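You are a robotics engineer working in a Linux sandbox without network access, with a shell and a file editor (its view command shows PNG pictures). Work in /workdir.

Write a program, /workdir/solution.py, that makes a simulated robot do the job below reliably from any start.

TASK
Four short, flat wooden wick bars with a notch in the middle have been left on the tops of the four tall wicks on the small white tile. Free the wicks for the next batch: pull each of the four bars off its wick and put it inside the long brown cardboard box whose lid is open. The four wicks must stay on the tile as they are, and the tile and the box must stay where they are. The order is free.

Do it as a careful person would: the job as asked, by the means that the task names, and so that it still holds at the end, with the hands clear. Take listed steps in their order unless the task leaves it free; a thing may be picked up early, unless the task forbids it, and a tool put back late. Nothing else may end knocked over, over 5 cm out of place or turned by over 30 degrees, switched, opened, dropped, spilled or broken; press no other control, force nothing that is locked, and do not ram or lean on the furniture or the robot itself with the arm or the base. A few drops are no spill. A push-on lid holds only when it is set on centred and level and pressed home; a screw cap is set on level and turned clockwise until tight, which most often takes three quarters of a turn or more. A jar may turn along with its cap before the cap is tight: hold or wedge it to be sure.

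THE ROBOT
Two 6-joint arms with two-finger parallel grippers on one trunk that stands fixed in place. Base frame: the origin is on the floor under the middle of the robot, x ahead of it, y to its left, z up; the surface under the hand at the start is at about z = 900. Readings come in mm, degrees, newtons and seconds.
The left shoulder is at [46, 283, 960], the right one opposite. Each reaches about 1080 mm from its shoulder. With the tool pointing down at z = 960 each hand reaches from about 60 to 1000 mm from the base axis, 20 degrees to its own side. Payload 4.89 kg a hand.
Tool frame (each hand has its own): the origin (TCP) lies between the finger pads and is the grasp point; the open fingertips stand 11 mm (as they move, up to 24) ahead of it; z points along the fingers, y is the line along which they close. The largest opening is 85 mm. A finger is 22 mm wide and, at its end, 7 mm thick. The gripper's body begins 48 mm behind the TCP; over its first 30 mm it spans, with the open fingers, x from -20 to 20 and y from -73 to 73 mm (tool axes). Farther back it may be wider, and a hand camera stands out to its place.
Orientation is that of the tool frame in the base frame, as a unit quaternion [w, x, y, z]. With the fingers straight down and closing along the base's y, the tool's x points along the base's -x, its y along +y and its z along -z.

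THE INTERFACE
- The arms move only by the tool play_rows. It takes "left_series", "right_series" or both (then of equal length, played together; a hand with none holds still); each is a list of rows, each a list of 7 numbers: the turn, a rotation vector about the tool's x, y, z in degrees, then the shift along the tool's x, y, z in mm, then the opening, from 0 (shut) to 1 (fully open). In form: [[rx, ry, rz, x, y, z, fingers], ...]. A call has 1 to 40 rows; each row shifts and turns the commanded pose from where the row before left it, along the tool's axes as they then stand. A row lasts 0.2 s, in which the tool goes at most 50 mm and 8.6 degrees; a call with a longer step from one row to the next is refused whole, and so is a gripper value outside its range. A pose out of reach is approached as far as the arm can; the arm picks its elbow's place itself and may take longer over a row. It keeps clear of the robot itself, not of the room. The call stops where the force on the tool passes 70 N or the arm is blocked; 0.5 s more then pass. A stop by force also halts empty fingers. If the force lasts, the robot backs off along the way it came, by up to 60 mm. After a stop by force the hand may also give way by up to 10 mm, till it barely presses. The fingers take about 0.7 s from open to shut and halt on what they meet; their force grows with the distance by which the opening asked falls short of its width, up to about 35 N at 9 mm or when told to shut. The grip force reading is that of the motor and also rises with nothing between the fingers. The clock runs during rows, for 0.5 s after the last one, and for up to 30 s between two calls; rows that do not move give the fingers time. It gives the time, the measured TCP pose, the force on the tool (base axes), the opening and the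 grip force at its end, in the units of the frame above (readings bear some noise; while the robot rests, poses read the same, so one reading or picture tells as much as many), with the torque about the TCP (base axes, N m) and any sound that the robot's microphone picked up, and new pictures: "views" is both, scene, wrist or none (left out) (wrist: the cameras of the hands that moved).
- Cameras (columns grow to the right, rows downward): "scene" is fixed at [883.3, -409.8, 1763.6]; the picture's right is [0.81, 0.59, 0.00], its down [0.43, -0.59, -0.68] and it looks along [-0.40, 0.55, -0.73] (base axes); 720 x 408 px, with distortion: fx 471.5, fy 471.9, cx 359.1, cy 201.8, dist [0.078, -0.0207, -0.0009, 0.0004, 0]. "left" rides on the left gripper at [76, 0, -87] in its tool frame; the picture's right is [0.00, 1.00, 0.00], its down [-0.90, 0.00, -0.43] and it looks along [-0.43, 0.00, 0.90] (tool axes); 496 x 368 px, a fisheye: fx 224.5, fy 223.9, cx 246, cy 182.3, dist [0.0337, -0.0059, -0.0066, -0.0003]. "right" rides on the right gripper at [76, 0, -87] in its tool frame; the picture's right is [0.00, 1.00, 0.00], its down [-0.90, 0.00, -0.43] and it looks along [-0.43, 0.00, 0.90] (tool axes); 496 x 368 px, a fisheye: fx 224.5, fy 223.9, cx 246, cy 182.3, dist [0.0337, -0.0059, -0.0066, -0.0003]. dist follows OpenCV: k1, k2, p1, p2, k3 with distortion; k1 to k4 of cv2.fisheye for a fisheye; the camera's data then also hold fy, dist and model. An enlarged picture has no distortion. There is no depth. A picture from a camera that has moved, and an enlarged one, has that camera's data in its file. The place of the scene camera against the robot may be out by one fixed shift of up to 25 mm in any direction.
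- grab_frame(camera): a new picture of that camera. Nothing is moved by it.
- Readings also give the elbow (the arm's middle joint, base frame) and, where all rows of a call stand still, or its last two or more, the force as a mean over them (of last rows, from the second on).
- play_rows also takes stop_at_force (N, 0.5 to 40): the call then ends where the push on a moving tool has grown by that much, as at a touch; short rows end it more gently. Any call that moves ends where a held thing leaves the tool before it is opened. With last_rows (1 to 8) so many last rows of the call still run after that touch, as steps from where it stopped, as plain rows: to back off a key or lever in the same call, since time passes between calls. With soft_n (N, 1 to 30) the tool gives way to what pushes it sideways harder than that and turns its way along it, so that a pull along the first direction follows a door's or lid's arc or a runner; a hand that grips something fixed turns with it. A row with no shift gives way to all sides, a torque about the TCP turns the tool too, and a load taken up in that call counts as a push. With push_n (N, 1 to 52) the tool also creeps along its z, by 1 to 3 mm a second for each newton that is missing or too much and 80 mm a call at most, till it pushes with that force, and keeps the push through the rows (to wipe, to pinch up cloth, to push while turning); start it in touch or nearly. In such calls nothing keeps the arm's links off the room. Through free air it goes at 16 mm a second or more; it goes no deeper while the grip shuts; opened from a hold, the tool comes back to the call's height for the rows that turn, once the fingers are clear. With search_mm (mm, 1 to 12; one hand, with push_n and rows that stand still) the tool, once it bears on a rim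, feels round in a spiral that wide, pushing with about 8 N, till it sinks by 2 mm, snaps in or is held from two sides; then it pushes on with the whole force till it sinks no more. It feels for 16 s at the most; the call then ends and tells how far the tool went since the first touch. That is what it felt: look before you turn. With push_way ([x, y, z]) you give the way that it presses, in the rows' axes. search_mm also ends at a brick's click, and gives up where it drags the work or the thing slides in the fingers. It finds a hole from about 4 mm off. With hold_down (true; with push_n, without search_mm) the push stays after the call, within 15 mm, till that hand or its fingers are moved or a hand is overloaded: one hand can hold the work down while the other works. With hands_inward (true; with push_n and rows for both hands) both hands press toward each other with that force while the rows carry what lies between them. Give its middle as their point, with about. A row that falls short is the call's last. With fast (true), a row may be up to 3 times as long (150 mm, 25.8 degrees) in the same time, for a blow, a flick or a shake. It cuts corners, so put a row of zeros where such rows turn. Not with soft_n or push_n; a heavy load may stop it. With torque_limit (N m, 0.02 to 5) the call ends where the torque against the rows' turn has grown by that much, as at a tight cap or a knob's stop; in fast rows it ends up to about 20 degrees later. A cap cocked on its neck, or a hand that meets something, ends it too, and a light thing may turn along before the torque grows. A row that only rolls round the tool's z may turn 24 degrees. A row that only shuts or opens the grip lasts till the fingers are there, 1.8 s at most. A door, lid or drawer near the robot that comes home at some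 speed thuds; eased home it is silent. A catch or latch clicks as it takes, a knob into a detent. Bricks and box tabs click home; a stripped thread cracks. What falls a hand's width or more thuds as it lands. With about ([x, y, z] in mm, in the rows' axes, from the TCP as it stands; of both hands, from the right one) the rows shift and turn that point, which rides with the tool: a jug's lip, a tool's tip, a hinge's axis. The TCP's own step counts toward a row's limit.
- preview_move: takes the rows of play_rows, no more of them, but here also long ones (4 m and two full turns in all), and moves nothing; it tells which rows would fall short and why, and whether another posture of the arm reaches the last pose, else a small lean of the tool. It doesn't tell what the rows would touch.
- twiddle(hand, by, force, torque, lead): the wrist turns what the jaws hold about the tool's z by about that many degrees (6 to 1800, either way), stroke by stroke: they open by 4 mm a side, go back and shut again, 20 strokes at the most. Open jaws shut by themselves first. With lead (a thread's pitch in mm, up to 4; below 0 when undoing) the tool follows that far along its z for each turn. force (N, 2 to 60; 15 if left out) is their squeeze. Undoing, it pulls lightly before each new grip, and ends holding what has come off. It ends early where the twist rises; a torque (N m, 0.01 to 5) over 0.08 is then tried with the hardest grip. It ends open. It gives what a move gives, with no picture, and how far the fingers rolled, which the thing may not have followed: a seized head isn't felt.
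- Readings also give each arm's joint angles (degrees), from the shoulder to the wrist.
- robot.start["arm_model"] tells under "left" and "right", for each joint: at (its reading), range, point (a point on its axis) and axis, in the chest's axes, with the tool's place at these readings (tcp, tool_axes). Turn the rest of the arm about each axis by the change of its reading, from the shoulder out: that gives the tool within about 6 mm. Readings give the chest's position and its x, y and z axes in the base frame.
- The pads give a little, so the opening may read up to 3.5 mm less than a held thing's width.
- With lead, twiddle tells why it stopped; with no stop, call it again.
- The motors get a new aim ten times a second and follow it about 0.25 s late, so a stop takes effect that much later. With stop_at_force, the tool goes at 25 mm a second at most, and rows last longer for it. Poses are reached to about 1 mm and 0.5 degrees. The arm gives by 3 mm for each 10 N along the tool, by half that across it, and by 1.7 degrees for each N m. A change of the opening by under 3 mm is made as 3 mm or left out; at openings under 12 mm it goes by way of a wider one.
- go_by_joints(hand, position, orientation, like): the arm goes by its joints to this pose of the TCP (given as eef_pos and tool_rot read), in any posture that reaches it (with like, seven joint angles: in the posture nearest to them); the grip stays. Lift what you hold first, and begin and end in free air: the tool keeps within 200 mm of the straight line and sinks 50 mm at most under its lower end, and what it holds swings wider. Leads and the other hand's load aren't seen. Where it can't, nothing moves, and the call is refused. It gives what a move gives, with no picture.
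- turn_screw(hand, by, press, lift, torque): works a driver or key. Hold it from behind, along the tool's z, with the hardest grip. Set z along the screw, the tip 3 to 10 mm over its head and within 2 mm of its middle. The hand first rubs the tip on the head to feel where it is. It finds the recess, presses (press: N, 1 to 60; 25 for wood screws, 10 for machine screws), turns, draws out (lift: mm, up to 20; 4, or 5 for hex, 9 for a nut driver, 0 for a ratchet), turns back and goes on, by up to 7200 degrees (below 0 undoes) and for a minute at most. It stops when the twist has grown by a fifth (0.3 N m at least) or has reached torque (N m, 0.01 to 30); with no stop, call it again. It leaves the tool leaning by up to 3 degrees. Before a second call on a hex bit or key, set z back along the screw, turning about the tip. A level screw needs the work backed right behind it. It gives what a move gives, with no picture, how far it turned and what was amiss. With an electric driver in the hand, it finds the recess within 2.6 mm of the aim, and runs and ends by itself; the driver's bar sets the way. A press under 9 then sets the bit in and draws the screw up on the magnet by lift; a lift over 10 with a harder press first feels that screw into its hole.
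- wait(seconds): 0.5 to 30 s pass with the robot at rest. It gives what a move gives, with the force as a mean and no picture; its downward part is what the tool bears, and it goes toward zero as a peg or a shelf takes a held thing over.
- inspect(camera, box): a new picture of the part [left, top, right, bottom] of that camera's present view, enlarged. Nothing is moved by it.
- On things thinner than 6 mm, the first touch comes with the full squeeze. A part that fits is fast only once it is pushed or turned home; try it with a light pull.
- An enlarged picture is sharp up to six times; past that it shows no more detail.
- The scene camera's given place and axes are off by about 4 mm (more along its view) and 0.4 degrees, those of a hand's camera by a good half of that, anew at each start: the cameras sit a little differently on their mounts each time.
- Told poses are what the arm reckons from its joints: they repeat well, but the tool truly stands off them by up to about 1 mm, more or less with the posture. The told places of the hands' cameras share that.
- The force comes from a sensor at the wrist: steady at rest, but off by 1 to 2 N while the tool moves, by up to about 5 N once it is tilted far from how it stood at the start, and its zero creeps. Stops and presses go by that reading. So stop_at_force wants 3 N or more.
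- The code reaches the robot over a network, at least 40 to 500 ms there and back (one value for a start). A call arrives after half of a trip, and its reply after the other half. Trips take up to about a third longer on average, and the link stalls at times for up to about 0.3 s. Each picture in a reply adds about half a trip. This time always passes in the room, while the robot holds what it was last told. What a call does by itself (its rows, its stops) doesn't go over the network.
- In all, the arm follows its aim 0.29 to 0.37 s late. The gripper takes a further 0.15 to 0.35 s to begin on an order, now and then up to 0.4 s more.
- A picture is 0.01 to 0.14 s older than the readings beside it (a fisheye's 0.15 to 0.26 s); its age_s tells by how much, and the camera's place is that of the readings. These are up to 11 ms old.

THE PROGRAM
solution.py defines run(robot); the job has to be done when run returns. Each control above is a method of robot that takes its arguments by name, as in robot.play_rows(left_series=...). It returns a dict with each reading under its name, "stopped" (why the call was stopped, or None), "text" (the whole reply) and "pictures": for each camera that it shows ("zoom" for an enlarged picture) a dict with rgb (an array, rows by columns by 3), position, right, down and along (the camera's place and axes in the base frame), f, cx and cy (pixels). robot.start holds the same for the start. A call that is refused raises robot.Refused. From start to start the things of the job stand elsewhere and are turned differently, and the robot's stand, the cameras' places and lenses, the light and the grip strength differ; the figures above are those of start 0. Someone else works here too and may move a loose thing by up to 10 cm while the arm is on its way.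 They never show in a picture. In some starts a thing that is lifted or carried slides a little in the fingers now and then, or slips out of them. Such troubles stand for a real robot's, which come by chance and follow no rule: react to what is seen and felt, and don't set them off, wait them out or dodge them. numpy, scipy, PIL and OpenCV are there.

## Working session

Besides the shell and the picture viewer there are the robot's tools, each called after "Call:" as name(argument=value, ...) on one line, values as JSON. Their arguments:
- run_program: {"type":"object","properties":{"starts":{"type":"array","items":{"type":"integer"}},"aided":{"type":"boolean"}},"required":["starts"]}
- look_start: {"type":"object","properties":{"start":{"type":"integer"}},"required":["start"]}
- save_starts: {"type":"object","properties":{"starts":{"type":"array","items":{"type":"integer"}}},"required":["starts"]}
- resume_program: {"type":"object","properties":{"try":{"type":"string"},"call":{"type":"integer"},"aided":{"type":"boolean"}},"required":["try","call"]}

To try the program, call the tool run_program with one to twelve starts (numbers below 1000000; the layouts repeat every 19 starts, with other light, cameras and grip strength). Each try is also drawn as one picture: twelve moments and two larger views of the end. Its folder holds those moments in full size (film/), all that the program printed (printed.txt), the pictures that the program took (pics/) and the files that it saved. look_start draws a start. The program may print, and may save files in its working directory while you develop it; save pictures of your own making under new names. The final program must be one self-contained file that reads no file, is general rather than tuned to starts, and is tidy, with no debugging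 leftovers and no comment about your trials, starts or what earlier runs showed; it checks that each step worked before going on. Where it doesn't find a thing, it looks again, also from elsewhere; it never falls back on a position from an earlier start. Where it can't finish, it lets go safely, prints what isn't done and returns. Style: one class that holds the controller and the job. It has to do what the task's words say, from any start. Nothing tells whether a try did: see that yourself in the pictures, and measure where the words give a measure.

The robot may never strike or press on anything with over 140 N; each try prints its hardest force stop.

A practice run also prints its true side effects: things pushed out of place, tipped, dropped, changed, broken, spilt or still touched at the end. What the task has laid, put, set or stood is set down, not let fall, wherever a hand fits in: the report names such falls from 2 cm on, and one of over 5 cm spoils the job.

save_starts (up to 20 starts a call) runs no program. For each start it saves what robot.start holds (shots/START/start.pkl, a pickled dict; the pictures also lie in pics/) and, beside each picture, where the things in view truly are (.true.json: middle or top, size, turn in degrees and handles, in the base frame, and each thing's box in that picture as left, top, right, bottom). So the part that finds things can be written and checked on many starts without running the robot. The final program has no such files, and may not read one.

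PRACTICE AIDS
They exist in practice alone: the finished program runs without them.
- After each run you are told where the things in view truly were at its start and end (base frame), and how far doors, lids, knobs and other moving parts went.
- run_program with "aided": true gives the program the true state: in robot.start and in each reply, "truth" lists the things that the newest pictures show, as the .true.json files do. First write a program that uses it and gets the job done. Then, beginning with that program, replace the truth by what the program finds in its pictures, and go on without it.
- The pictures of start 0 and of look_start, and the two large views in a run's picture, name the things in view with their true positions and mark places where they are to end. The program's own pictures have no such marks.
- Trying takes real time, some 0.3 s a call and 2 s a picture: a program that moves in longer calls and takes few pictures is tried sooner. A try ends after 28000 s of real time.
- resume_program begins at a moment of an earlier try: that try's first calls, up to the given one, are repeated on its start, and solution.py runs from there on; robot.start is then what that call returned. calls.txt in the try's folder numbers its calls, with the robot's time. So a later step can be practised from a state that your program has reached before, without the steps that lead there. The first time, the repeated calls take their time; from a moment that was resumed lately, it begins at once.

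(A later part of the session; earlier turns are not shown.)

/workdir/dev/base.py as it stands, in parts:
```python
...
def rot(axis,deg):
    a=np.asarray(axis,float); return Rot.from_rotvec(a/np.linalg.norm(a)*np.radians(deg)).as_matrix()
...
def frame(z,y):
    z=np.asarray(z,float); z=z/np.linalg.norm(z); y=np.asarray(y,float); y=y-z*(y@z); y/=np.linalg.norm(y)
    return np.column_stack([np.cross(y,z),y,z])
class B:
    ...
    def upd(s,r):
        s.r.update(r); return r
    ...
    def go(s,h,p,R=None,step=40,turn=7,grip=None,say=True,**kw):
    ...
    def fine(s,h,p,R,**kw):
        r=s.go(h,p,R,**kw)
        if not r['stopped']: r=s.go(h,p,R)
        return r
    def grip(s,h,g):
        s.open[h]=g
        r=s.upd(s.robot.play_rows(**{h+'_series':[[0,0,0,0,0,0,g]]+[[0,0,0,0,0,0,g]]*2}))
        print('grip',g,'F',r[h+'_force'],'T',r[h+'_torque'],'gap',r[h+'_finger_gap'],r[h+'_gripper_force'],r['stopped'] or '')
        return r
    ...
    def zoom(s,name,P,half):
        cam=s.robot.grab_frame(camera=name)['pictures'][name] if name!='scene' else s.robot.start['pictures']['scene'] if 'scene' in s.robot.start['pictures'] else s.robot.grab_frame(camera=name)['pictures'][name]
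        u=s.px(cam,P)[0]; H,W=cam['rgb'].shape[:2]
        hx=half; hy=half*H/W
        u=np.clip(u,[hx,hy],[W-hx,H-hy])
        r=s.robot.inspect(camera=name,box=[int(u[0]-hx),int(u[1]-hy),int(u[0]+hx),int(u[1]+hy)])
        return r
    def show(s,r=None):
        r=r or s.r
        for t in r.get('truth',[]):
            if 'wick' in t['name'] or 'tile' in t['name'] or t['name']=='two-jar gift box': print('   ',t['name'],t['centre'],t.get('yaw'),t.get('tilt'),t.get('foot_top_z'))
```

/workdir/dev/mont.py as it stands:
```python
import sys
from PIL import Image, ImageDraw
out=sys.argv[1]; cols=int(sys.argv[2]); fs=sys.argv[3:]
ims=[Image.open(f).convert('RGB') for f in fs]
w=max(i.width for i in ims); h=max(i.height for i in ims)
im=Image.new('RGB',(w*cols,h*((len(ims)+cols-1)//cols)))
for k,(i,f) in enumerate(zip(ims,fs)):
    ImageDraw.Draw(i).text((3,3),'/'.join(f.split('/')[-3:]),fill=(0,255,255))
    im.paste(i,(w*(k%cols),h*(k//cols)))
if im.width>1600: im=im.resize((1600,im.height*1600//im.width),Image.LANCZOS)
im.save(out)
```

View /workdir/pics/m1.png

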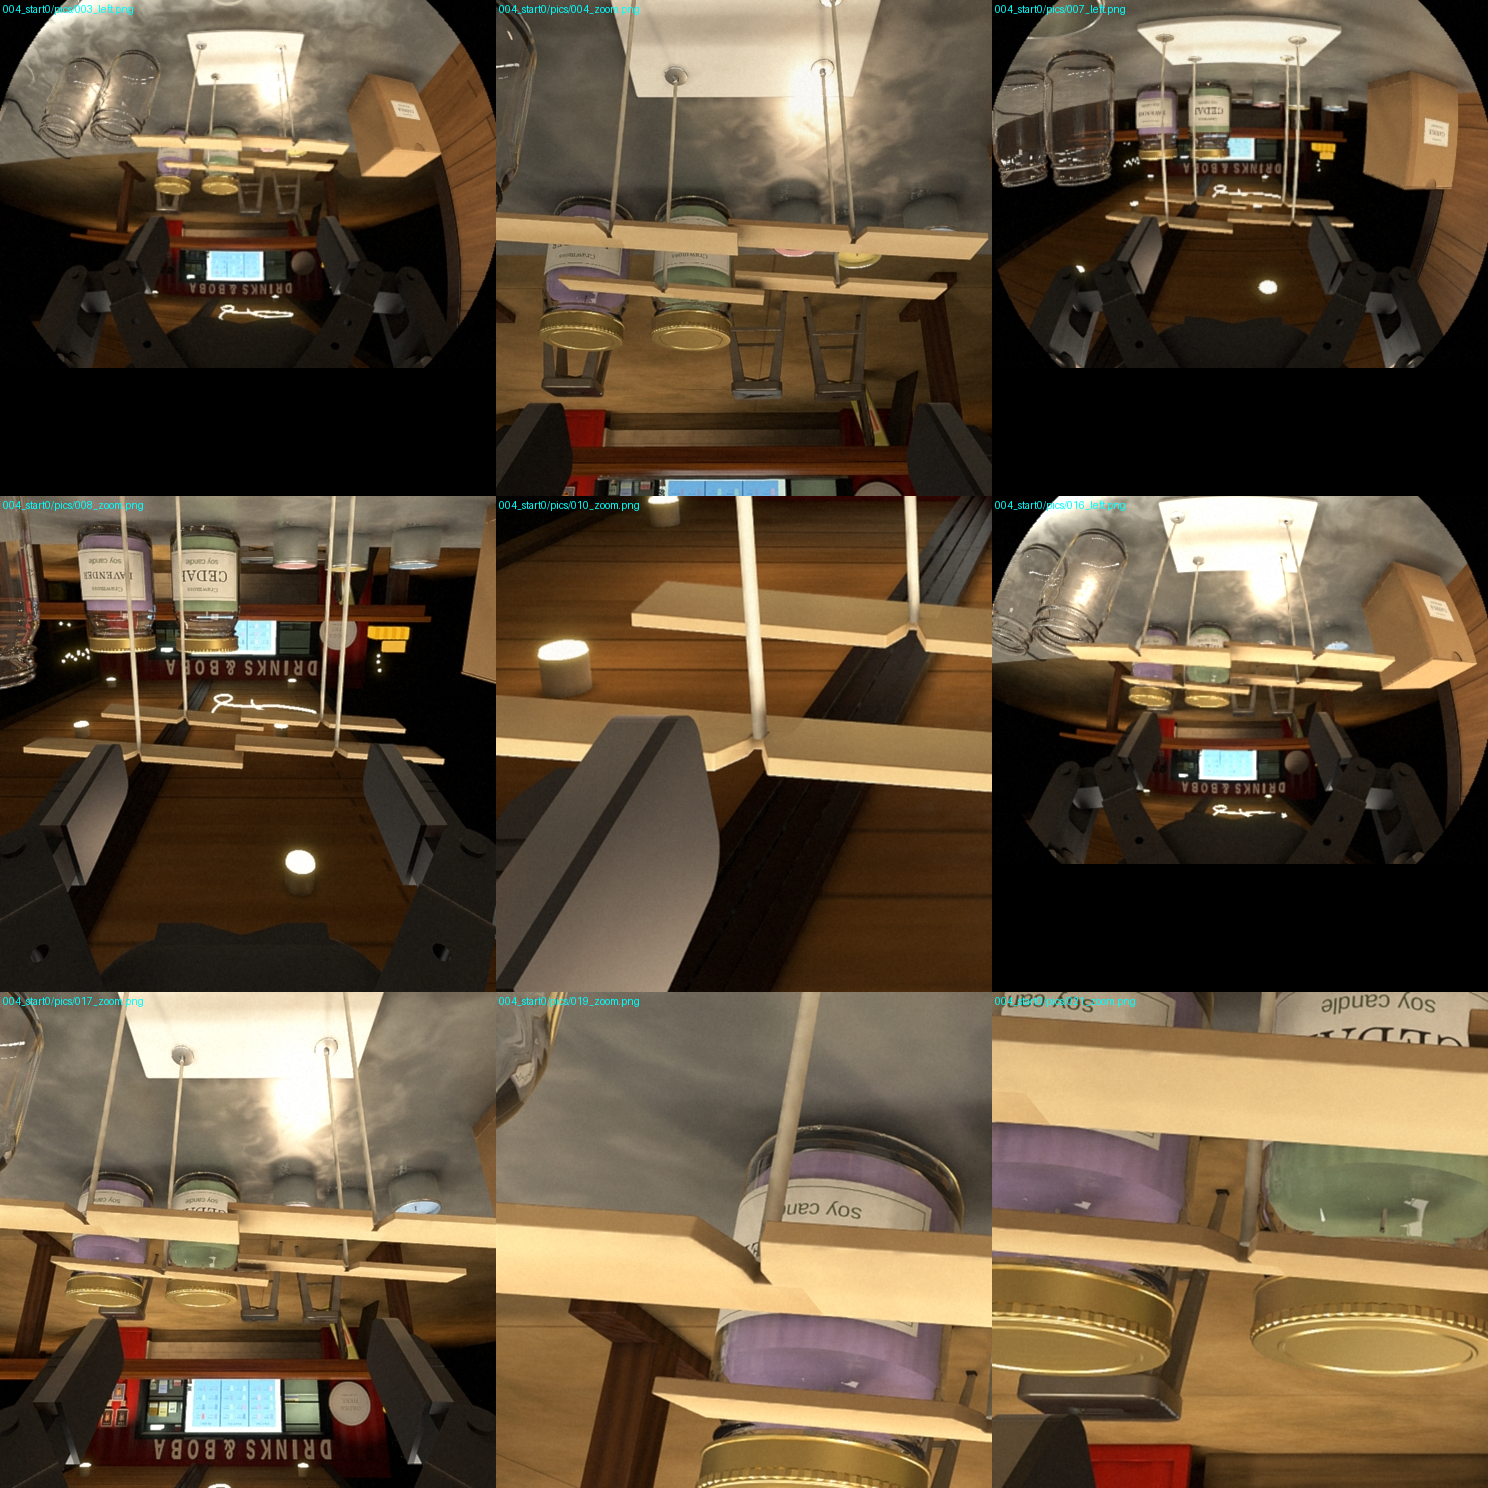

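View /workdir/pics/m2.png

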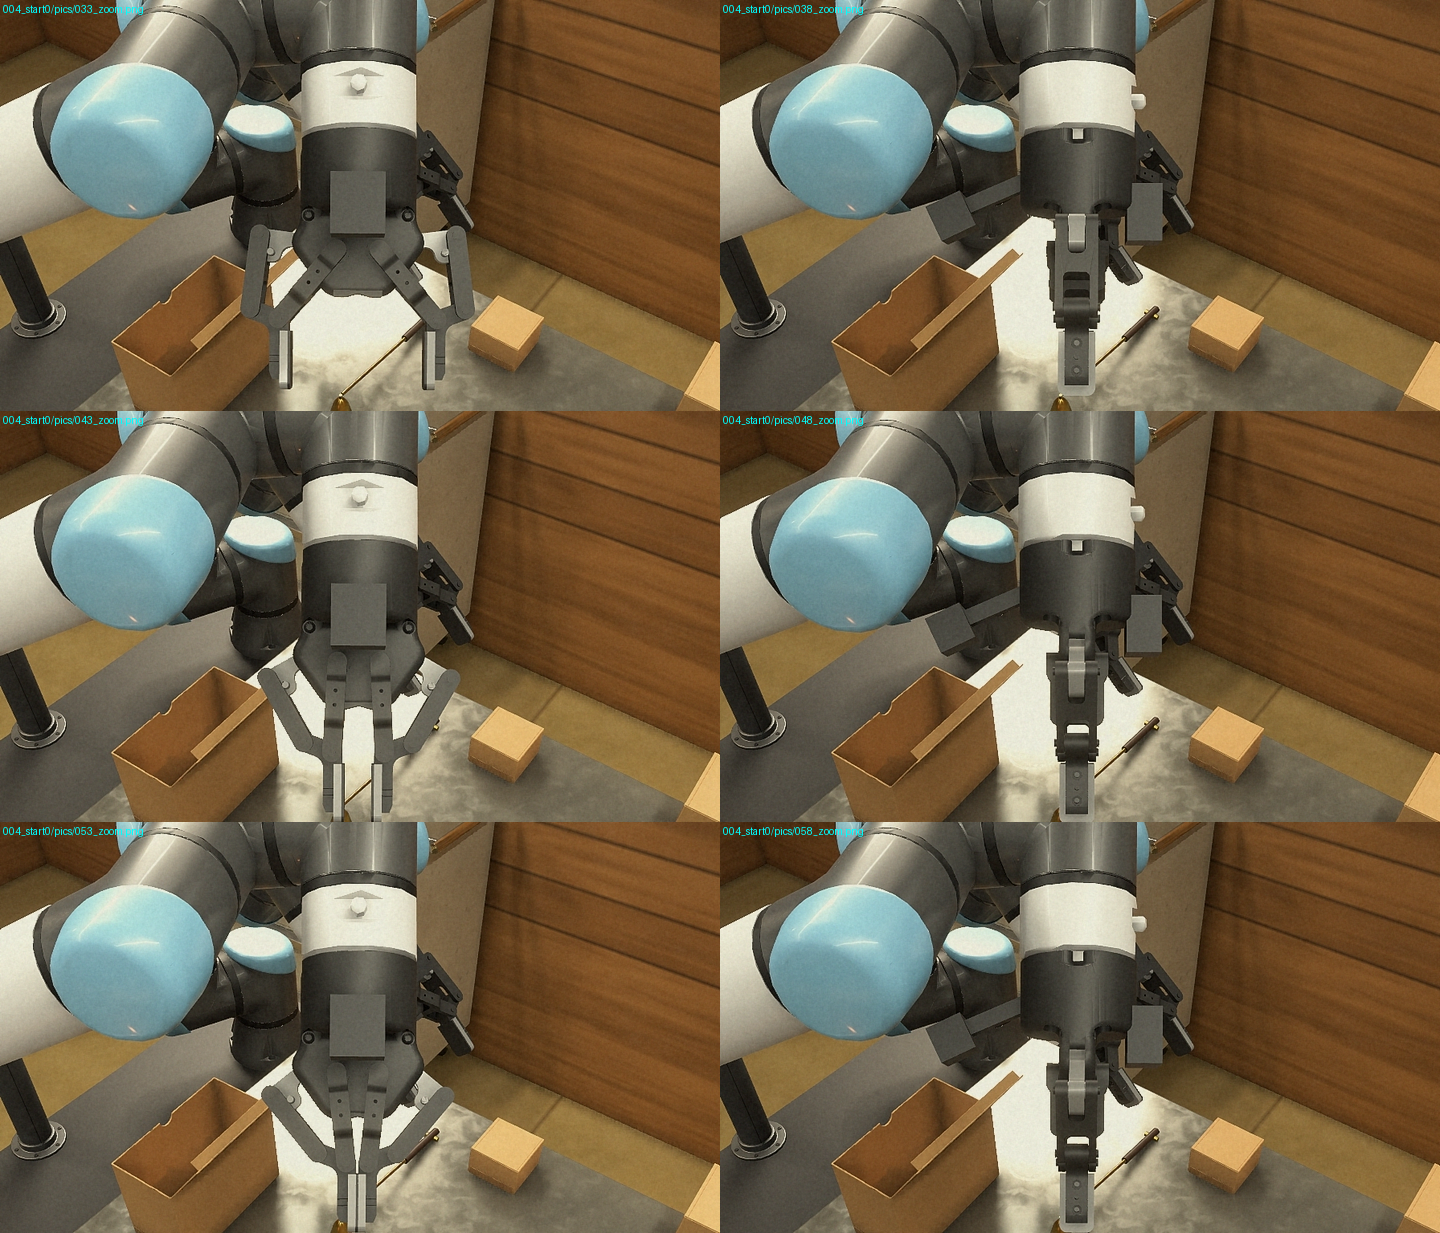

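```bash
cd /workdir; cat > dev/g.py <<'E'
import json,numpy as np,cv2
P='runs/004_start0/pics/'
p=np.array([687.99,-142.679,1361.351])
outs=[]
for n in ['043','048','053']:
    c=json.load(open(P+n+'_zoom.json')); im=cv2.imread(P+n+'_zoom.png')
    s=4 # px per mm
    u,v=np.meshgrid(np.arange(-110*s,90*s)/s,np.arange(-220*s,40*s)/s)
    W=p+u[...,None]*np.array(c['right'])+v[...,None]*np.array(c['down'])-np.array(c['position'])
    x=W@np.array(c['right'])/(W@np.array(c['along']))*c['f']+c['cx']; y=W@np.array(c['down'])/(W@np.array(c['along']))*c['f']+c['cy']
    o=cv2.remap(im,x.astype('f4'),y.astype('f4'),cv2.INTER_CUBIC)
    o=(255*(o/255)**0.6).astype('u1')
    for a in range(-100,90,20):
        cv2.line(o,((a+110)*s,0),((a+110)*s,2000),(0,255,0),1); cv2.putText(o,str(a),((a+110)*s,15),0,.5,(0,255,255),1)
    for a in range(-220,40,20):
        cv2.line(o,(0,(a+220)*s),(2000,(a+220)*s),(0,255,0),1); cv2.putText(o,str(a),(0,(a+220)*s),0,.5,(0,255,255),1)
    outs.append(o)
cv2.imwrite('pics/g.png',np.hstack(outs[:2]))
E
python3 dev/g.py
```

```text
(no output)
```

View /workdir/pics/g.png

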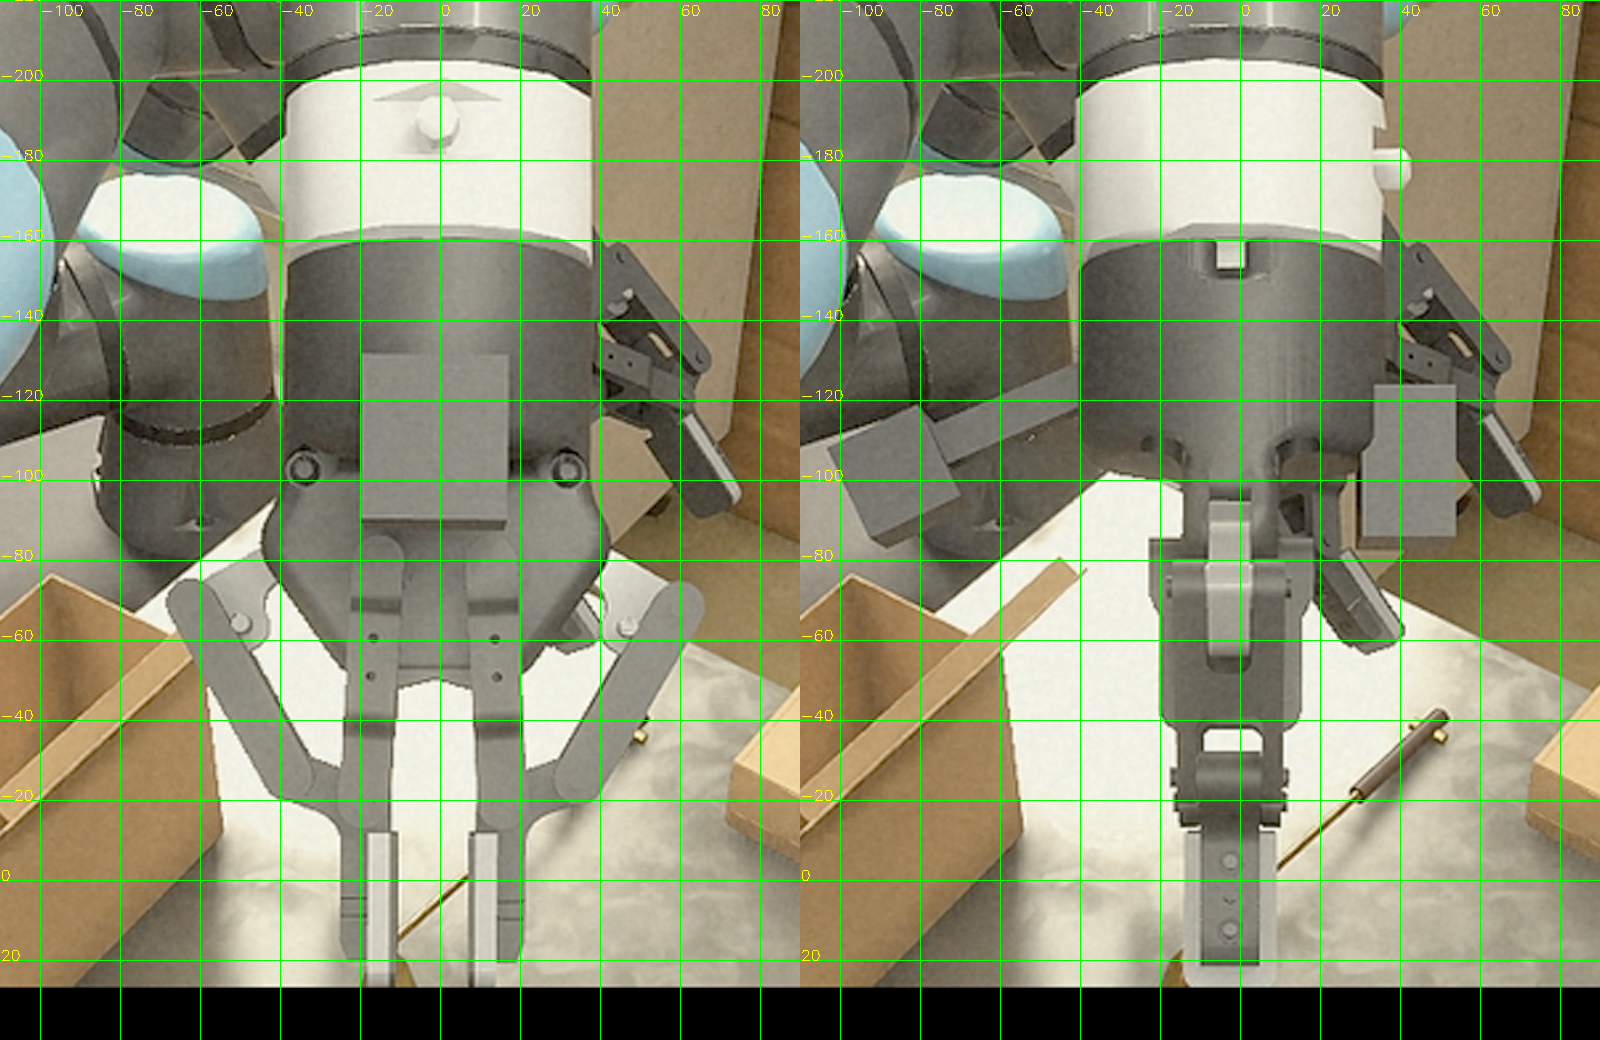

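```bash
cd /workdir; cat > dev/kin.py <<'E'
class Arm:
    def __init__(s,m,chest,axes):
        A=np.array(axes,float).T; c=np.array(chest,float)
        s.at=np.array(m['at']); s.range=np.array(m['range'])
        s.pt=np.array(m['point'])@A.T+c; s.ax=np.array(m['axis'])@A.T
        s.tcp=A@np.array(m['tcp'])+c; s.R=A@np.array(m['tool_axes']).T
    def fk(s,q):
        R=np.eye(3); t=np.zeros(3); pts=[]; axs=[]
        for i in range(7):
            pts.append(R@s.pt[i]+t); axs.append(R@s.ax[i])
            if i==2: continue
            Ri=rot(s.ax[i],q[i]-s.at[i])
            t=t+R@(s.pt[i]-Ri@s.pt[i]); R=R@Ri
        return R@s.tcp+t,R@s.R,np.array(pts),np.array(axs)
    def ik(s,p,R,q):
        q=np.array(q,float)
        for it in range(60):
            p1,R1,pts,axs=s.fk(q)
            e=np.r_[p-p1,200*Rot.from_matrix(R@R1.T).as_rotvec()]
            if np.linalg.norm(e)<0.3: return q,True
            J=np.vstack([np.cross(axs,p1-pts).T,200*axs.T])
            d=np.degrees(np.linalg.solve(J.T@J+25*np.eye(7),J.T@e))
            d*=min(1,20/np.abs(d).max())
            q=np.clip(q+d,s.range[:,0],s.range[:,1])
        return q,False
E
cat > dev/e2.py <<'E'
def run(robot):
    b=B(robot)
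    bars=sorted([np.array(t['centre']) for t in robot.start['truth'] if t['name']=='wooden wick bar'],key=lambda c:(c[0]>840,-c[1]))
    c=bars[0]
    R=frame([0,-1,-1],[-1,0,0])
    print(R)
    g=c+[0,15,1]
    p=g-R[:,2]*14
    b.go('left',[650,250,1200],R,grip=0.42)
    b.go('left',p-R[:,2]*60,R)
    b.fine('left',p-R[:,2]*30,R)
    b.go('left',p,R,step=10)
    b.go('left',p,R)
    b.show(b.zoom('left',c,100))
    b.grip('left',0)
    b.show(b.zoom('left',c,100))
    for i in range(14):
        r=b.upd(robot.play_rows(left_series=[[0,0,0,*(R.T@[0,0,1.]),0]]+[[0]*7]*2))
        print(i,r['left_eef_pos'],r['left_force'],r['left_torque'],r['left_finger_gap'],r['stopped'],[l for l in r['text'].split('\n') if 'sound' in l or 'heard' in l])
        if i%4==3: b.show(b.zoom('left',c,100))
    b.show(b.zoom('scene',c,80))
E
cat dev/base.py dev/kin.py dev/e2.py > solution.py
```

```text
(no output)
```

Call:
run_program(starts=[0], aided=true)

```text
start 0: the program ran to its end; ended at 39 s after 32 calls; force stops 0; side effects: wick bar is still touched; picture: runs/005_start0/film.png
truly, at the start (base frame, mm): wooden wick bar middle [810.0, 11.0, 1058.0], turned -90.0 degrees; two-jar gift box middle [303.0, 25.0, 969.0], turned -88.0 degrees; wooden wick bar middle [871.0, 24.0, 1058.0], turned -90.0 degrees; wooden wick bar middle [815.0, 117.0, 1058.0], turned -90.0 degrees; wooden wick bar middle [865.0, 119.0, 1058.0], turned -90.0 degrees; two-jar gift box lid middle [384.0, 28.0, 1083.0], turned to 125.0 degrees (shut 0.0, open 125.0); small gift box lid middle [597.0, 325.0, 949.0], turned to -0.0 degrees (shut 0.0, open 125.0); candle snuffer middle [485.0, 210.0, 920.0], turned -90.0 degrees; small gift box middle [600.0, 325.0, 924.0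], turned -90.0 degrees; snuffer bell middle [485.0, 90.0, 914.0], turned to 0.2 degrees (shut 0.0, open 85.0); plastic wax spatula middle [575.0, 30.0, 906.0], turned -90.0 degrees; candle tin middle [662.0, 80.0, 918.0], turned -90.0 degrees; lighter button middle [485.0, -58.0, 923.0], slid to -0.0 (shut 0.0, open 4.0); long candle lighter middle [485.0, -91.0, 910.0], turned -90.0 degrees; tabbed wick middle [815.0, 117.0, 982.0], turned -90.0 degrees; tall gift box lid middle [896.0, 315.0, 1039.0], turned to -0.0 degrees (shut 0.0, open 125.0)
truly, at the end (base frame, mm): wooden wick bar middle [810.0, 10.0, 1058.0], turned -90.0 degrees; two-jar gift box middle [303.0, 25.0, 969.0], turned -88.0 degrees; wooden wick bar middle [871.0, 24.0, 1058.0], turned -90.0 degrees; wooden wick bar middle [815.0, 117.0, 1072.0], turned -90.0 degrees; wooden wick bar middle [865.0, 119.0, 1058.0], turned -90.0 degrees; tabbed wick middle [815.0, 117.0, 982.0], turned -90.0 degrees; tabbed wick middle [865.0, 119.0, 982.0], turned -90.0 degrees; tabbed wick middle [870.0, 25.0, 982.0], turned -90.0 degrees; tabbed wick middle [810.0, 11.0, 982.0], turned -90.0 degrees; wick tile middle [840.0, 70.0, 903.0], turned -90.0 degrees; tall gift box lid middle [896.0, 315.0, 1039.0], turned to -0.0 degrees (shut 0.0, open 125.0); tall gift box middle [900.0, 315.0, 969.0], turned -90.0 degrees; candle tin middle [662.0, 80.0, 918.0], turned -90.0 degrees; candle tin middle [697.0, -2.0, 918.0], turned -90.0 degrees; two-jar gift box lid middle [384.0, 28.0, 1083.0], turned to 125.0 degrees (shut 0.0, open 125.0); gold jar lid middle [1050.0, 20.0, 1023.0], turned -90.0 degrees
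truly, parts that move: two-jar gift box lid turns from 0 (shut) to 125 (open) degrees: 125 at the start, 125 to 125 on the way, 125 at the end; small gift box lid turns from 0 (shut) to 125 (open) degrees: -0 at the start, -0 to -0 on the way, -0 at the end; snuffer bell turns from 0 (shut) to 85 (open) degrees: 0.2 at the start, 0.2 to 0.2 on the way, 0.2 at the end; lighter button slides from 0 (shut) to 4 (open) mm: -0 at the start, -0 to -0 on the way, -0 at the end; tall gift box lid turns from 0 (shut) to 125 (open) degrees: -0 at the start, -0 to -0 on the way, -0 at the end
.0, 1.4, -0.2] [-0.2, 0.09, -0.11] 18.1 None []
7 [814.8, 141.9, 1076.8] [1.1, 1.3, 0.1] [-0.16, 0.1, -0.12] 18.1 None []
    wooden wick bar [810.0, 11.0, 1058.0] -90.0 8 [1049.0, 1068.0]
    two-jar gift box [303.0, 25.0, 969.0] -88.0 0 [900.0, 1038.0]
    wooden wick bar [871.0, 24.0, 1058.0] -90.0 7 [1051.0, 1065.0]
    wooden wick bar [815.0, 117.0, 1066.0] -90.0 4 [1061.0, 1072.0]
    wooden wick bar [865.0, 119.0, 1058.0] -90.0 5 [1052.0, 1064.0]
    tabbed wick [815.0, 117.0, 982.0] -90.0 0 [907.0, 1057.0]
    tabbed wick [865.0, 119.0, 982.0] -90.0 0 [907.0, 1057.0]
    tabbed wick [870.0, 25.0, 982.0] -90.0 0 [907.0, 1057.0]
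    tabbed wick [810.0, 11.0, 982.0] -90.0 0 [907.0, 1057.0]
    wick tile [840.0, 70.0, 903.0] -90.0 0 [900.0, 907.0]
8 [814.9, 141.9, 1077.8] [0.9, 1.6, 0.0] [-0.2, 0.1, -0.11] 18.1 None []
9 [815.0, 142.0, 1078.8] [1.1, 1.5, -0.3] [-0.22, 0.11, -0.13] 18.1 None []
10 [814.8, 142.0, 1079.8] [1.0, 1.6, -0.4] [-0.25, 0.11, -0.12] 18.1 None []
11 [814.9, 142.1, 1080.8] [1.1, 1.3, -0.1] [-0.18, 0.12, -0.12] 18.1 None []
    wooden wick bar [810.0, 11.0, 1058.0] -90.0 13 [1045.0, 1072.0]
    two-jar gift box [303.0, 25.0, 969.0] -88.0 0 [900.0, 1038.0]
    wooden wick bar [871.0, 24.0, 1058.0] -90.0 7 [1051.0, 1065.0]
    wooden wick bar [815.0, 117.0, 1070.0] -90.0 4 [1065.0, 1076.0]
    wooden wick bar [865.0, 119.0, 1058.0] -90.0 5 [1052.0, 1064.0]
    tabbed wick [815.0, 117.0, 982.0] -90.0 0 [907.0, 1057.0]
    tabbed wick [865.0, 119.0, 982.0] -90.0 0 [907.0, 1057.0]
    tabbed wick [870.0, 25.0, 982.0] -90.0 0 [907.0, 1057.0]
    tabbed wick [810.0, 11.0, 982.0] -90.0 0 [907.0, 1057.0]
    wick tile [840.0, 70.0, 903.0] -90.0 0 [900.0, 907.0]
12 [814.9, 141.9, 1081.6] [0.9, 1.3, -0.5] [-0.22, 0.09, -0.1] 18.1 None []
13 [814.8, 141.9, 1082.9] [0.8, 1.2, -0.2] [-0.18, 0.07, -0.08] 18.1 None []
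    wooden wick bar [810.0, 10.0, 1058.0] -90.0 15 [1043.0, 1074.0]
    two-jar gift box [303.0, 25.0, 969.0] -88.0 0 [900.0, 1038.0]
    wooden wick bar [871.0, 24.0, 1058.0] -90.0 7 [1051.0, 1065.0]
    wooden wick bar [815.0, 117.0, 1072.0] -90.0 4 [1067.0, 1078.0]
    wooden wick bar [865.0, 119.0, 1058.0] -90.0 5 [1052.0, 1064.0]
    tabbed wick [815.0, 117.0, 982.0] -90.0 0 [907.0, 1057.0]
    tabbed wick [865.0, 119.0, 982.0] -90.0 0 [907.0, 1057.0]
    tabbed wick [870.0, 25.0, 982.0] -90.0 0 [907.0, 1057.0]
    tabbed wick [810.0, 11.0, 982.0] -90.0 0 [907.0, 1057.0]
    wick tile [840.0, 70.0, 903.0] -90.0 0 [900.0, 907.0]
```

```bash
cd /workdir; D=$(ls -d runs/* | tail -1); cat $D/printed.txt; python3 dev/mont.py pics/m1.png 3 $D/pics/*zoom.png
```

```text
[[ 0.         -1.          0.        ]
 [-0.70710678  0.         -0.70710678]
 [ 0.70710678  0.         -0.70710678]]
go left [ 650  250 1200] err [-0.6  0.1  0.2] 0.3 F [0.8, 1.1, 0.0] T [-0.14, 0.08, -0.09] gap 35.9 0.1 q [-13.3, 11.6, 0.0, 75.9, 74.3, 46.3, 71.2]  
go left [ 815.   184.3 1111.3] err [-0.2  1.5  0.1] 0.2 F [0.8, 1.3, -0.1] T [-0.19, 0.08, -0.08] gap 35.9 0.0 q [-5.4, 36.6, 0.0, 54.9, 86.2, 45.1, 82.6]  
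go left [ 815.   163.1 1090.1] err [ 0.5 -0.9 -0.1] 0.5 F [1.1, 1.8, 0.3] T [-0.2, 0.1, -0.1] gap 35.9 0.0 q [-3.5, 37.6, 0.0, 56.5, 90.1, 45.5, 84.7]  
go left [ 815.   163.1 1090.1] err [-0.2  0.2  0.1] 0.2 F [0.9, 1.8, 0.4] T [-0.2, 0.09, -0.09] gap 35.9 0.0 q [-3.7, 37.1, 0.0, 57.7, 91.3, 45.0, 85.1]  
go left [ 815.   141.9 1068.9] err [ 0.3  0.2 -0.4] 0.2 F [0.9, 1.6, 0.4] T [-0.16, 0.08, -0.1] gap 35.9 0.1 q [-2.1, 38.0, 0.0, 59.6, 95.8, 44.9, 87.3]  
go left [ 815.   141.9 1068.9] err [-0.1 -0.4  0.1] 0.2 F [0.9, 1.6, -0.1] T [-0.21, 0.08, -0.09] gap 35.9 0.1 q [-2.1, 38.1, 0.0, 59.3, 95.1, 45.0, 86.7]  
    wooden wick bar [810.0, 11.0, 1058.0] -90.0 5 [1052.0, 1064.0]
    two-jar gift box [303.0, 25.0, 969.0] -88.0 0 [900.0, 1038.0]
    wooden wick bar [871.0, 24.0, 1058.0] -90.0 7 [1051.0, 1065.0]
    wooden wick bar [815.0, 117.0, 1058.0] -90.0 4 [1053.0, 1064.0]
    wooden wick bar [865.0, 119.0, 1058.0] -90.0 5 [1052.0, 1064.0]
    tabbed wick [815.0, 117.0, 982.0] -90.0 0 [907.0, 1057.0]
    tabbed wick [865.0, 119.0, 982.0] -90.0 0 [907.0, 1057.0]
    tabbed wick [870.0, 25.0, 982.0] -90.0 0 [907.0, 1057.0]
    tabbed wick [810.0, 11.0, 982.0] -90.0 0 [907.0, 1057.0]
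    wick tile [840.0, 70.0, 903.0] -90.0 0 [900.0, 907.0]
grip 0 F [1.0, 1.6, 0.3] T [-0.18, 0.09, -0.11] gap 18.1 34.5 
    wooden wick bar [810.0, 11.0, 1058.0] -90.0 5 [1052.0, 1064.0]
    two-jar gift box [303.0, 25.0, 969.0] -88.0 0 [900.0, 1038.0]
    wooden wick bar [871.0, 24.0, 1058.0] -90.0 7 [1051.0, 1065.0]
    wooden wick bar [815.0, 116.0, 1058.0] -90.0 4 [1053.0, 1064.0]
    wooden wick bar [865.0, 119.0, 1058.0] -90.0 5 [1052.0, 1064.0]
    tabbed wick [815.0, 117.0, 982.0] -90.0 0 [907.0, 1057.0]
    tabbed wick [865.0, 119.0, 982.0] -90.0 0 [907.0, 1057.0]
    tabbed wick [870.0, 25.0, 982.0] -90.0 0 [907.0, 1057.0]
    tabbed wick [810.0, 11.0, 982.0] -90.0 0 [907.0, 1057.0]
    wick tile [840.0, 70.0, 903.0] -90.0 0 [900.0, 907.0]
0 [815.1, 141.9, 1069.8] [0.8, 1.4, 0.0] [-0.18, 0.08, -0.08] 18.1 None []
1 [815.0, 142.0, 1071.0] [0.9, 1.6, 0.0] [-0.2, 0.09, -0.09] 18.1 None []
2 [814.8, 141.9, 1071.9] [0.8, 1.7, 0.2] [-0.19, 0.09, -0.09] 18.1 None []
3 [815.0, 141.9, 1072.9] [1.1, 1.3, -0.4] [-0.21, 0.13, -0.12] 18.1 None []
    wooden wick bar [810.0, 11.0, 1058.0] -90.0 5 [1052.0, 1064.0]
    two-jar gift box [303.0, 25.0, 969.0] -88.0 0 [900.0, 1038.0]
    wooden wick bar [871.0, 24.0, 1058.0] -90.0 7 [1051.0, 1065.0]
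    wooden wick bar [815.0, 117.0, 1062.0] -90.0 4 [1057.0, 1068.0]
    wooden wick bar [865.0, 119.0, 1058.0] -90.0 5 [1052.0, 1064.0]
    tabbed wick [815.0, 117.0, 982.0] -90.0 0 [907.0, 1057.0]
    tabbed wick [865.0, 119.0, 982.0] -90.0 0 [907.0, 1057.0]
    tabbed wick [870.0, 25.0, 982.0] -90.0 0 [907.0, 1057.0]
    tabbed wick [810.0, 11.0, 982.0] -90.0 0 [907.0, 1057.0]
    wick tile [840.0, 70.0, 903.0] -90.0 0 [900.0, 907.0]
4 [814.9, 141.9, 1073.9] [0.6, 1.2, 0.0] [-0.16, 0.06, -0.07] 18.1 None []
5 [814.8, 141.9, 1074.8] [0.5, 1.2, -0.1] [-0.18, 0.05, -0.05] 18.1 None []
6 [814.9, 142.0, 1075.8] [1.0, 1.4, -0.2] [-0.2, 0.09, -0.11] 18.1 None []
7 [814.8, 141.9, 1076.8] [1.1, 1.3, 0.1] [-0.16, 0.1, -0.12] 18.1 None []
    wooden wick bar [810.0, 11.0, 1058.0] -90.0 8 [1049.0, 1068.0]
    two-jar gift box [303.0, 25.0, 969.0] -88.0 0 [900.0, 1038.0]
    wooden wick bar [871.0, 24.0, 1058.0] -90.0 7 [1051.0, 1065.0]
    wooden wick bar [815.0, 117.0, 1066.0] -90.0 4 [1061.0, 1072.0]
    wooden wick bar [865.0, 119.0, 1058.0] -90.0 5 [1052.0, 1064.0]
    tabbed wick [815.0, 117.0, 982.0] -90.0 0 [907.0, 1057.0]
    tabbed wick [865.0, 119.0, 982.0] -90.0 0 [907.0, 1057.0]
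    tabbed wick [870.0, 25.0, 982.0] -90.0 0 [907.0, 1057.0]
    tabbed wick [810.0, 11.0, 982.0] -90.0 0 [907.0, 1057.0]
    wick tile [840.0, 70.0, 903.0] -90.0 0 [900.0, 907.0]
8 [814.9, 141.9, 1077.8] [0.9, 1.6, 0.0] [-0.2, 0.1, -0.11] 18.1 None []
9 [815.0, 142.0, 1078.8] [1.1, 1.5, -0.3] [-0.22, 0.11, -0.13] 18.1 None []
10 [814.8, 142.0, 1079.8] [1.0, 1.6, -0.4] [-0.25, 0.11, -0.12] 18.1 None []
11 [814.9, 142.1, 1080.8] [1.1, 1.3, -0.1] [-0.18, 0.12, -0.12] 18.1 None []
    wooden wick bar [810.0, 11.0, 1058.0] -90.0 13 [1045.0, 1072.0]
    two-jar gift box [303.0, 25.0, 969.0] -88.0 0 [900.0, 1038.0]
    wooden wick bar [871.0, 24.0, 1058.0] -90.0 7 [1051.0, 1065.0]
    wooden wick bar [815.0, 117.0, 1070.0] -90.0 4 [1065.0, 1076.0]
    wooden wick bar [865.0, 119.0, 1058.0] -90.0 5 [1052.0, 1064.0]
    tabbed wick [815.0, 117.0, 982.0] -90.0 0 [907.0, 1057.0]
    tabbed wick [865.0, 119.0, 982.0] -90.0 0 [907.0, 1057.0]
    tabbed wick [870.0, 25.0, 982.0] -90.0 0 [907.0, 1057.0]
    tabbed wick [810.0, 11.0, 982.0] -90.0 0 [907.0, 1057.0]
    wick tile [840.0, 70.0, 903.0] -90.0 0 [900.0, 907.0]
12 [814.9, 141.9, 1081.6] [0.9, 1.3, -0.5] [-0.22, 0.09, -0.1] 18.1 None []
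13 [814.8, 141.9, 1082.9] [0.8, 1.2, -0.2] [-0.18, 0.07, -0.08] 18.1 None []
    wooden wick bar [810.0, 10.0, 1058.0] -90.0 15 [1043.0, 1074.0]
    two-jar gift box [303.0, 25.0, 969.0] -88.0 0 [900.0, 1038.0]
    wooden wick bar [871.0, 24.0, 1058.0] -90.0 7 [1051.0, 1065.0]
    wooden wick bar [815.0, 117.0, 1072.0] -90.0 4 [1067.0, 1078.0]
    wooden wick bar [865.0, 119.0, 1058.0] -90.0 5 [1052.0, 1064.0]
    tabbed wick [815.0, 117.0, 982.0] -90.0 0 [907.0, 1057.0]
    tabbed wick [865.0, 119.0, 982.0] -90.0 0 [907.0, 1057.0]
    tabbed wick [870.0, 25.0, 982.0] -90.0 0 [907.0, 1057.0]
    tabbed wick [810.0, 11.0, 982.0] -90.0 0 [907.0, 1057.0]
    wick tile [840.0, 70.0, 903.0] -90.0 0 [900.0, 907.0]
```

View /workdir/pics/m1.png

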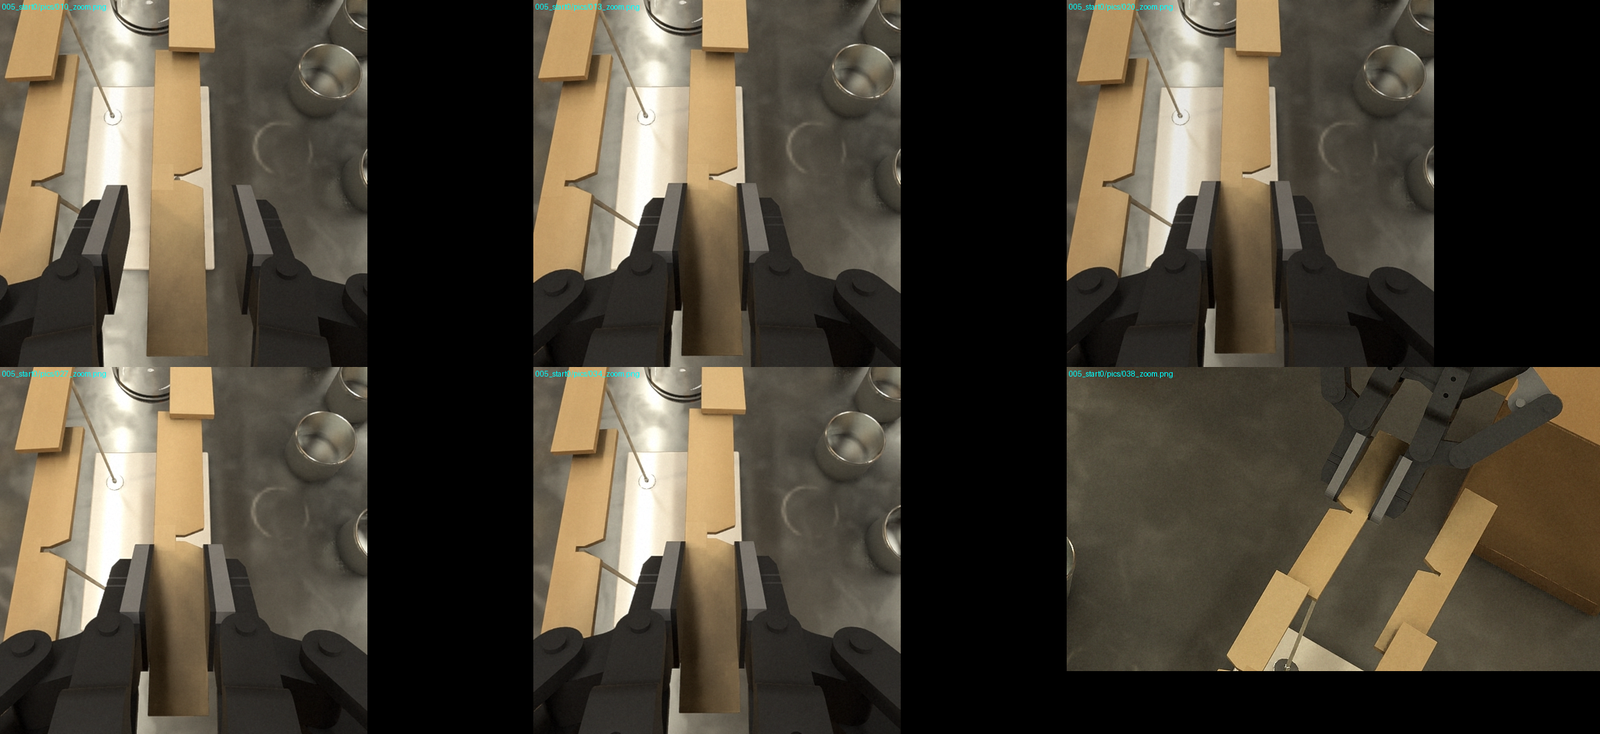

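```bash
cd /workdir; python3 - <<'E'
s=open('dev/base.py').read()
i=s.index("    def show(")
s=s[:i]+'''    def show(s,r=None):
        r=r or s.r
        print('   ',' | '.join(f"{t['name'].split()[-1]} {[int(v) for v in t['centre']]} y{t.get('yaw'):.0f} t{t.get('tilt')} {[int(v) for v in t.get('foot_top_z')]}" for t in r.get('truth',[]) if 'wick' in t['name'] or t['name']=='two-jar gift box'))
'''
open('dev/base.py','w').write(s)
E
cat > dev/e3.py <<'E'
def run(robot):
    b=B(robot)
    bars=sorted([np.array(t['centre']) for t in robot.start['truth'] if t['name']=='wooden wick bar'],key=lambda c:(c[0]>840,c[1]))
    R0=frame([0,-1,-1],[-1,0,0])
    b.go('left',[650,250,1200],R0,grip=0.42,say=False)
    for c,(yaw,roll,off,dx) in zip(bars,[(0,28,0,0),(25,0,0,0),(15,15,0,0),(0,0,0,5)]):
        print('== yaw,roll',yaw,roll)
        R=rot(Z,yaw)@rot(Y,-roll)@R0
        g=c+[dx,off,0]
        p=g-R[:,2]*12
        b.go('left',p+[0,0,60],R,grip=0.45,say=False)
        b.go('left',p+[0,0,30],R,say=False)
        b.go('left',p,R,step=10,say=False)
        b.go('left',p,R)
        b.show(b.zoom('left',c,70))
        b.grip('left',0)
        b.show(b.zoom('left',c,70))
        b.go('left',p+[0,0,40],R,step=10)
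        b.upd(robot.wait(seconds=10))
        print(b.r['left_finger_gap'])
        b.show(b.zoom('left',c+[0,0,40],70))
        b.go('left',[600,200,1100],R,say=False)
        b.grip('left',.45)
        b.go('left',[600,200,1150],R,say=False)
    b.show(b.zoom('scene',c,80))
E
cat dev/base.py dev/kin.py dev/e3.py > solution.py
```

```text
(no output)
```

Call:
run_program(starts=[0], aided=true)

```text
start 0: the program ran to its end; ended at 119 s after 66 calls; force stops 0; side effects: wick tipped; wick tipped; wick tipped; wick was pushed out of place; wick was pushed out of place; wick was pushed out of place; picture: runs/006_start0/film.png
truly, at the start (base frame, mm): wooden wick bar middle [810.0, 11.0, 1058.0], turned -90.0 degrees; two-jar gift box middle [303.0, 25.0, 969.0], turned -88.0 degrees; wooden wick bar middle [871.0, 24.0, 1058.0], turned -90.0 degrees; wooden wick bar middle [815.0, 117.0, 1058.0], turned -90.0 degrees; wooden wick bar middle [865.0, 119.0, 1058.0], turned -90.0 degrees; two-jar gift box lid middle [384.0, 28.0, 1083.0], turned to 125.0 degrees (shut 0.0, open 125.0); small gift box lid middle [597.0, 325.0, 949.0], turned to -0.0 degrees (shut 0.0, open 125.0); candle snuffer middle [485.0, 210.0, 920.0], turned -90.0 degrees; small gift box middle [600.0, 325.0, 924.0], turned -90.0 degrees; snuffer bell middle [485.0, 90.0, 914.0], turned to 0.2 degrees (shut 0.0, open 85.0); plastic wax spatula middle [575.0, 30.0, 906.0], turned -90.0 degrees; candle tin middle [662.0, 80.0, 918.0], turned -90.0 degrees; lighter button middle [485.0, -58.0, 923.0], slid to -0.0 (shut 0.0, open 4.0); long candle lighter middle [485.0, -91.0, 910.0], turned -90.0 degrees; tabbed wick middle [815.0, 117.0, 982.0], turned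 -90.0 degrees; tall gift box lid middle [896.0, 315.0, 1039.0], turned to -0.0 degrees (shut 0.0, open 125.0)
truly, at the end (base frame, mm): wooden wick bar middle [647.0, 192.0, 910.0], turned -88.0 degrees; two-jar gift box middle [303.0, 25.0, 969.0], turned -88.0 degrees; wooden wick bar middle [611.0, 228.0, 910.0], turned -94.0 degrees; wooden wick bar middle [598.0, 185.0, 910.0], turned -81.0 degrees; wooden wick bar middle [896.0, 147.0, 906.0], turned -57.0 degrees; tabbed wick middle [575.0, 265.0, 943.0], turned -155.0 degrees; small gift box lid middle [597.0, 325.0, 949.0], turned to -0.0 degrees (shut 0.0, open 125.0); tabbed wick middle [558.0, 207.0, 909.0], turned -81.0 degrees; tabbed wick middle [584.0, 194.0, 905.0], turned -98.0 degrees; two-jar gift box lid middle [384.0, 28.0, 1083.0], turned to 125.0 degrees (shut 0.0, open 125.0); small gift box middle [600.0, 325.0, 924.0], turned -90.0 degrees; candle snuffer middle [485.0, 210.0, 920.0], turned -90.0 degrees; candle tin middle [662.0, 80.0, 918.0], turned -90.0 degrees; snuffer bell middle [485.0, 90.0, 914.0], turned to 0.2 degrees (shut 0.0, open 85.0); tabbed wick middle [816.0, 115.0, 982.0], turned -89.0 degrees; plastic wax spatula middle [575.0, 30.0, 906.0], turned -90.0 degrees
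truly, parts that move: two-jar gift box lid turns from 0 (shut) to 125 (open) degrees: 125 at the start, 125 to 125 on the way, 125 at the end; small gift box lid turns from 0 (shut) to 125 (open) degrees: -0 at the start, -0 to -0 on the way, -0 at the end; snuffer bell turns from 0 (shut) to 85 (open) degrees: 0.2 at the start, 0.2 to 0.2 on the way, 0.2 at the end; lighter button slides from 0 (shut) to 4 (open) mm: -0 at the start, -0 to -0 on the way, -0 at the end; tall gift box lid turns from 0 (shut) to 125 (open) degrees: -0 at the start, -0 to -0 on the way, -0 at the end
-94 t15 [909, 1059] | wick [816, 115, 982] y-89 t0 [907, 1057] | tile [842, 69, 903] y-89 t0 [900, 907]
go left [ 866.7   31.6 1106.2] err [ 0.2 -0.2 -0.1] 0.2 F [1.1, 2.1, -1.6] T [-0.4, -0.01, -0.19] gap 3.0 30.1 q [7.9, 40.3, 0.0, 59.5, 132.8, 54.7, 117.6]  
3.0
    bar [640, 190, 910] y-85 t171 [900, 920] | box [303, 25, 969] y-88 t0 [900, 1038] | bar [869, 23, 1105] y-75 t75 [1096, 1114] | bar [597, 185, 908] y-80 t173 [900, 916] | bar [866, 118, 1058] y-95 t22 [1038, 1078] | wick [890, 29, 1024] y-94 t15 [949, 1099] | wick [816, 115, 982] y-89 t0 [907, 1057] | tile [842, 69, 903] y-89 t0 [900, 907]
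grip 0.45 F [1.3, 1.6, -1.6] T [-0.36, 0.02, -0.17] gap 38.1 0.1 
== yaw,roll 0 0
go left [ 870.   127.5 1066.5] err [ 0.   0.1 -0.2] 0.3 F [0.8, 1.3, 0.3] T [-0.16, 0.07, -0.07] gap 38.1 0.2 q [-0.9, 48.1, 0.0, 42.6, 89.8, 45.1, 88.9]  
    bar [647, 192, 910] y-88 t172 [900, 919] | box [303, 25, 969] y-88 t0 [900, 1038] | bar [611, 226, 911] y-94 t9 [900, 921] | bar [598, 185, 910] y-81 t171 [900, 919] | bar [866, 118, 1058] y-95 t22 [1038, 1078] | wick [866, 119, 982] y-89 t0 [907, 1057] | wick [816, 115, 982] y-89 t0 [907, 1057] | tile [842, 69, 903] y-89 t0 [900, 907]
grip 0 F [0.3, 1.1, 0.0] T [-0.15, 0.02, -0.02] gap 2.2 29.2 
    bar [647, 192, 910] y-88 t172 [900, 919] | box [303, 25, 969] y-88 t0 [900, 1038] | bar [611, 226, 911] y-94 t9 [900, 921] | bar [598, 185, 910] y-81 t171 [900, 919] | bar [896, 147, 906] y-57 t152 [900, 911] | wick [870, 119, 982] y-89 t0 [907, 1057] | wick [816, 115, 982] y-89 t0 [907, 1057] | tile [842, 69, 903] y-89 t0 [900, 907]
go left [ 870.   127.5 1106.5] err [0.5 0.1 0.4] 0.4 F [1.2, 1.0, -0.3] T [-0.18, 0.11, -0.12] gap 2.2 28.8 q [-0.9, 48.9, 0.0, 35.1, 82.7, 45.1, 88.3]  
3.0
    bar [647, 192, 910] y-88 t172 [900, 919] | box [303, 25, 969] y-88 t0 [900, 1038] | bar [611, 226, 911] y-94 t9 [900, 921] | bar [598, 185, 910] y-81 t171 [900, 919] | bar [896, 147, 906] y-57 t152 [900, 911] | wick [870, 119, 1023] y-90 t0 [948, 1098] | wick [816, 115, 982] y-89 t0 [907, 1057] | tile [842, 69, 903] y-89 t0 [900, 907]
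grip 0.45 F [1.2, 1.1, 0.3] T [-0.11, 0.11, -0.12] gap 38.1 0.1 
    bar [647, 192, 910] y-88 t172 [900, 919] | box [303, 25, 969] y-88 t0 [900, 1038] | bar [611, 228, 910] y-94 t9 [900, 921] | bar [598, 185, 910] y-81 t171 [900, 919] | bar [896, 147, 906] y-57 t152 [900, 911] | wick [558, 207, 909] y-81 t90 [901, 918] | wick [584, 194, 905] y-98 t92 [891, 918] | wick [816, 115, 982] y-89 t0 [907, 1057]
```

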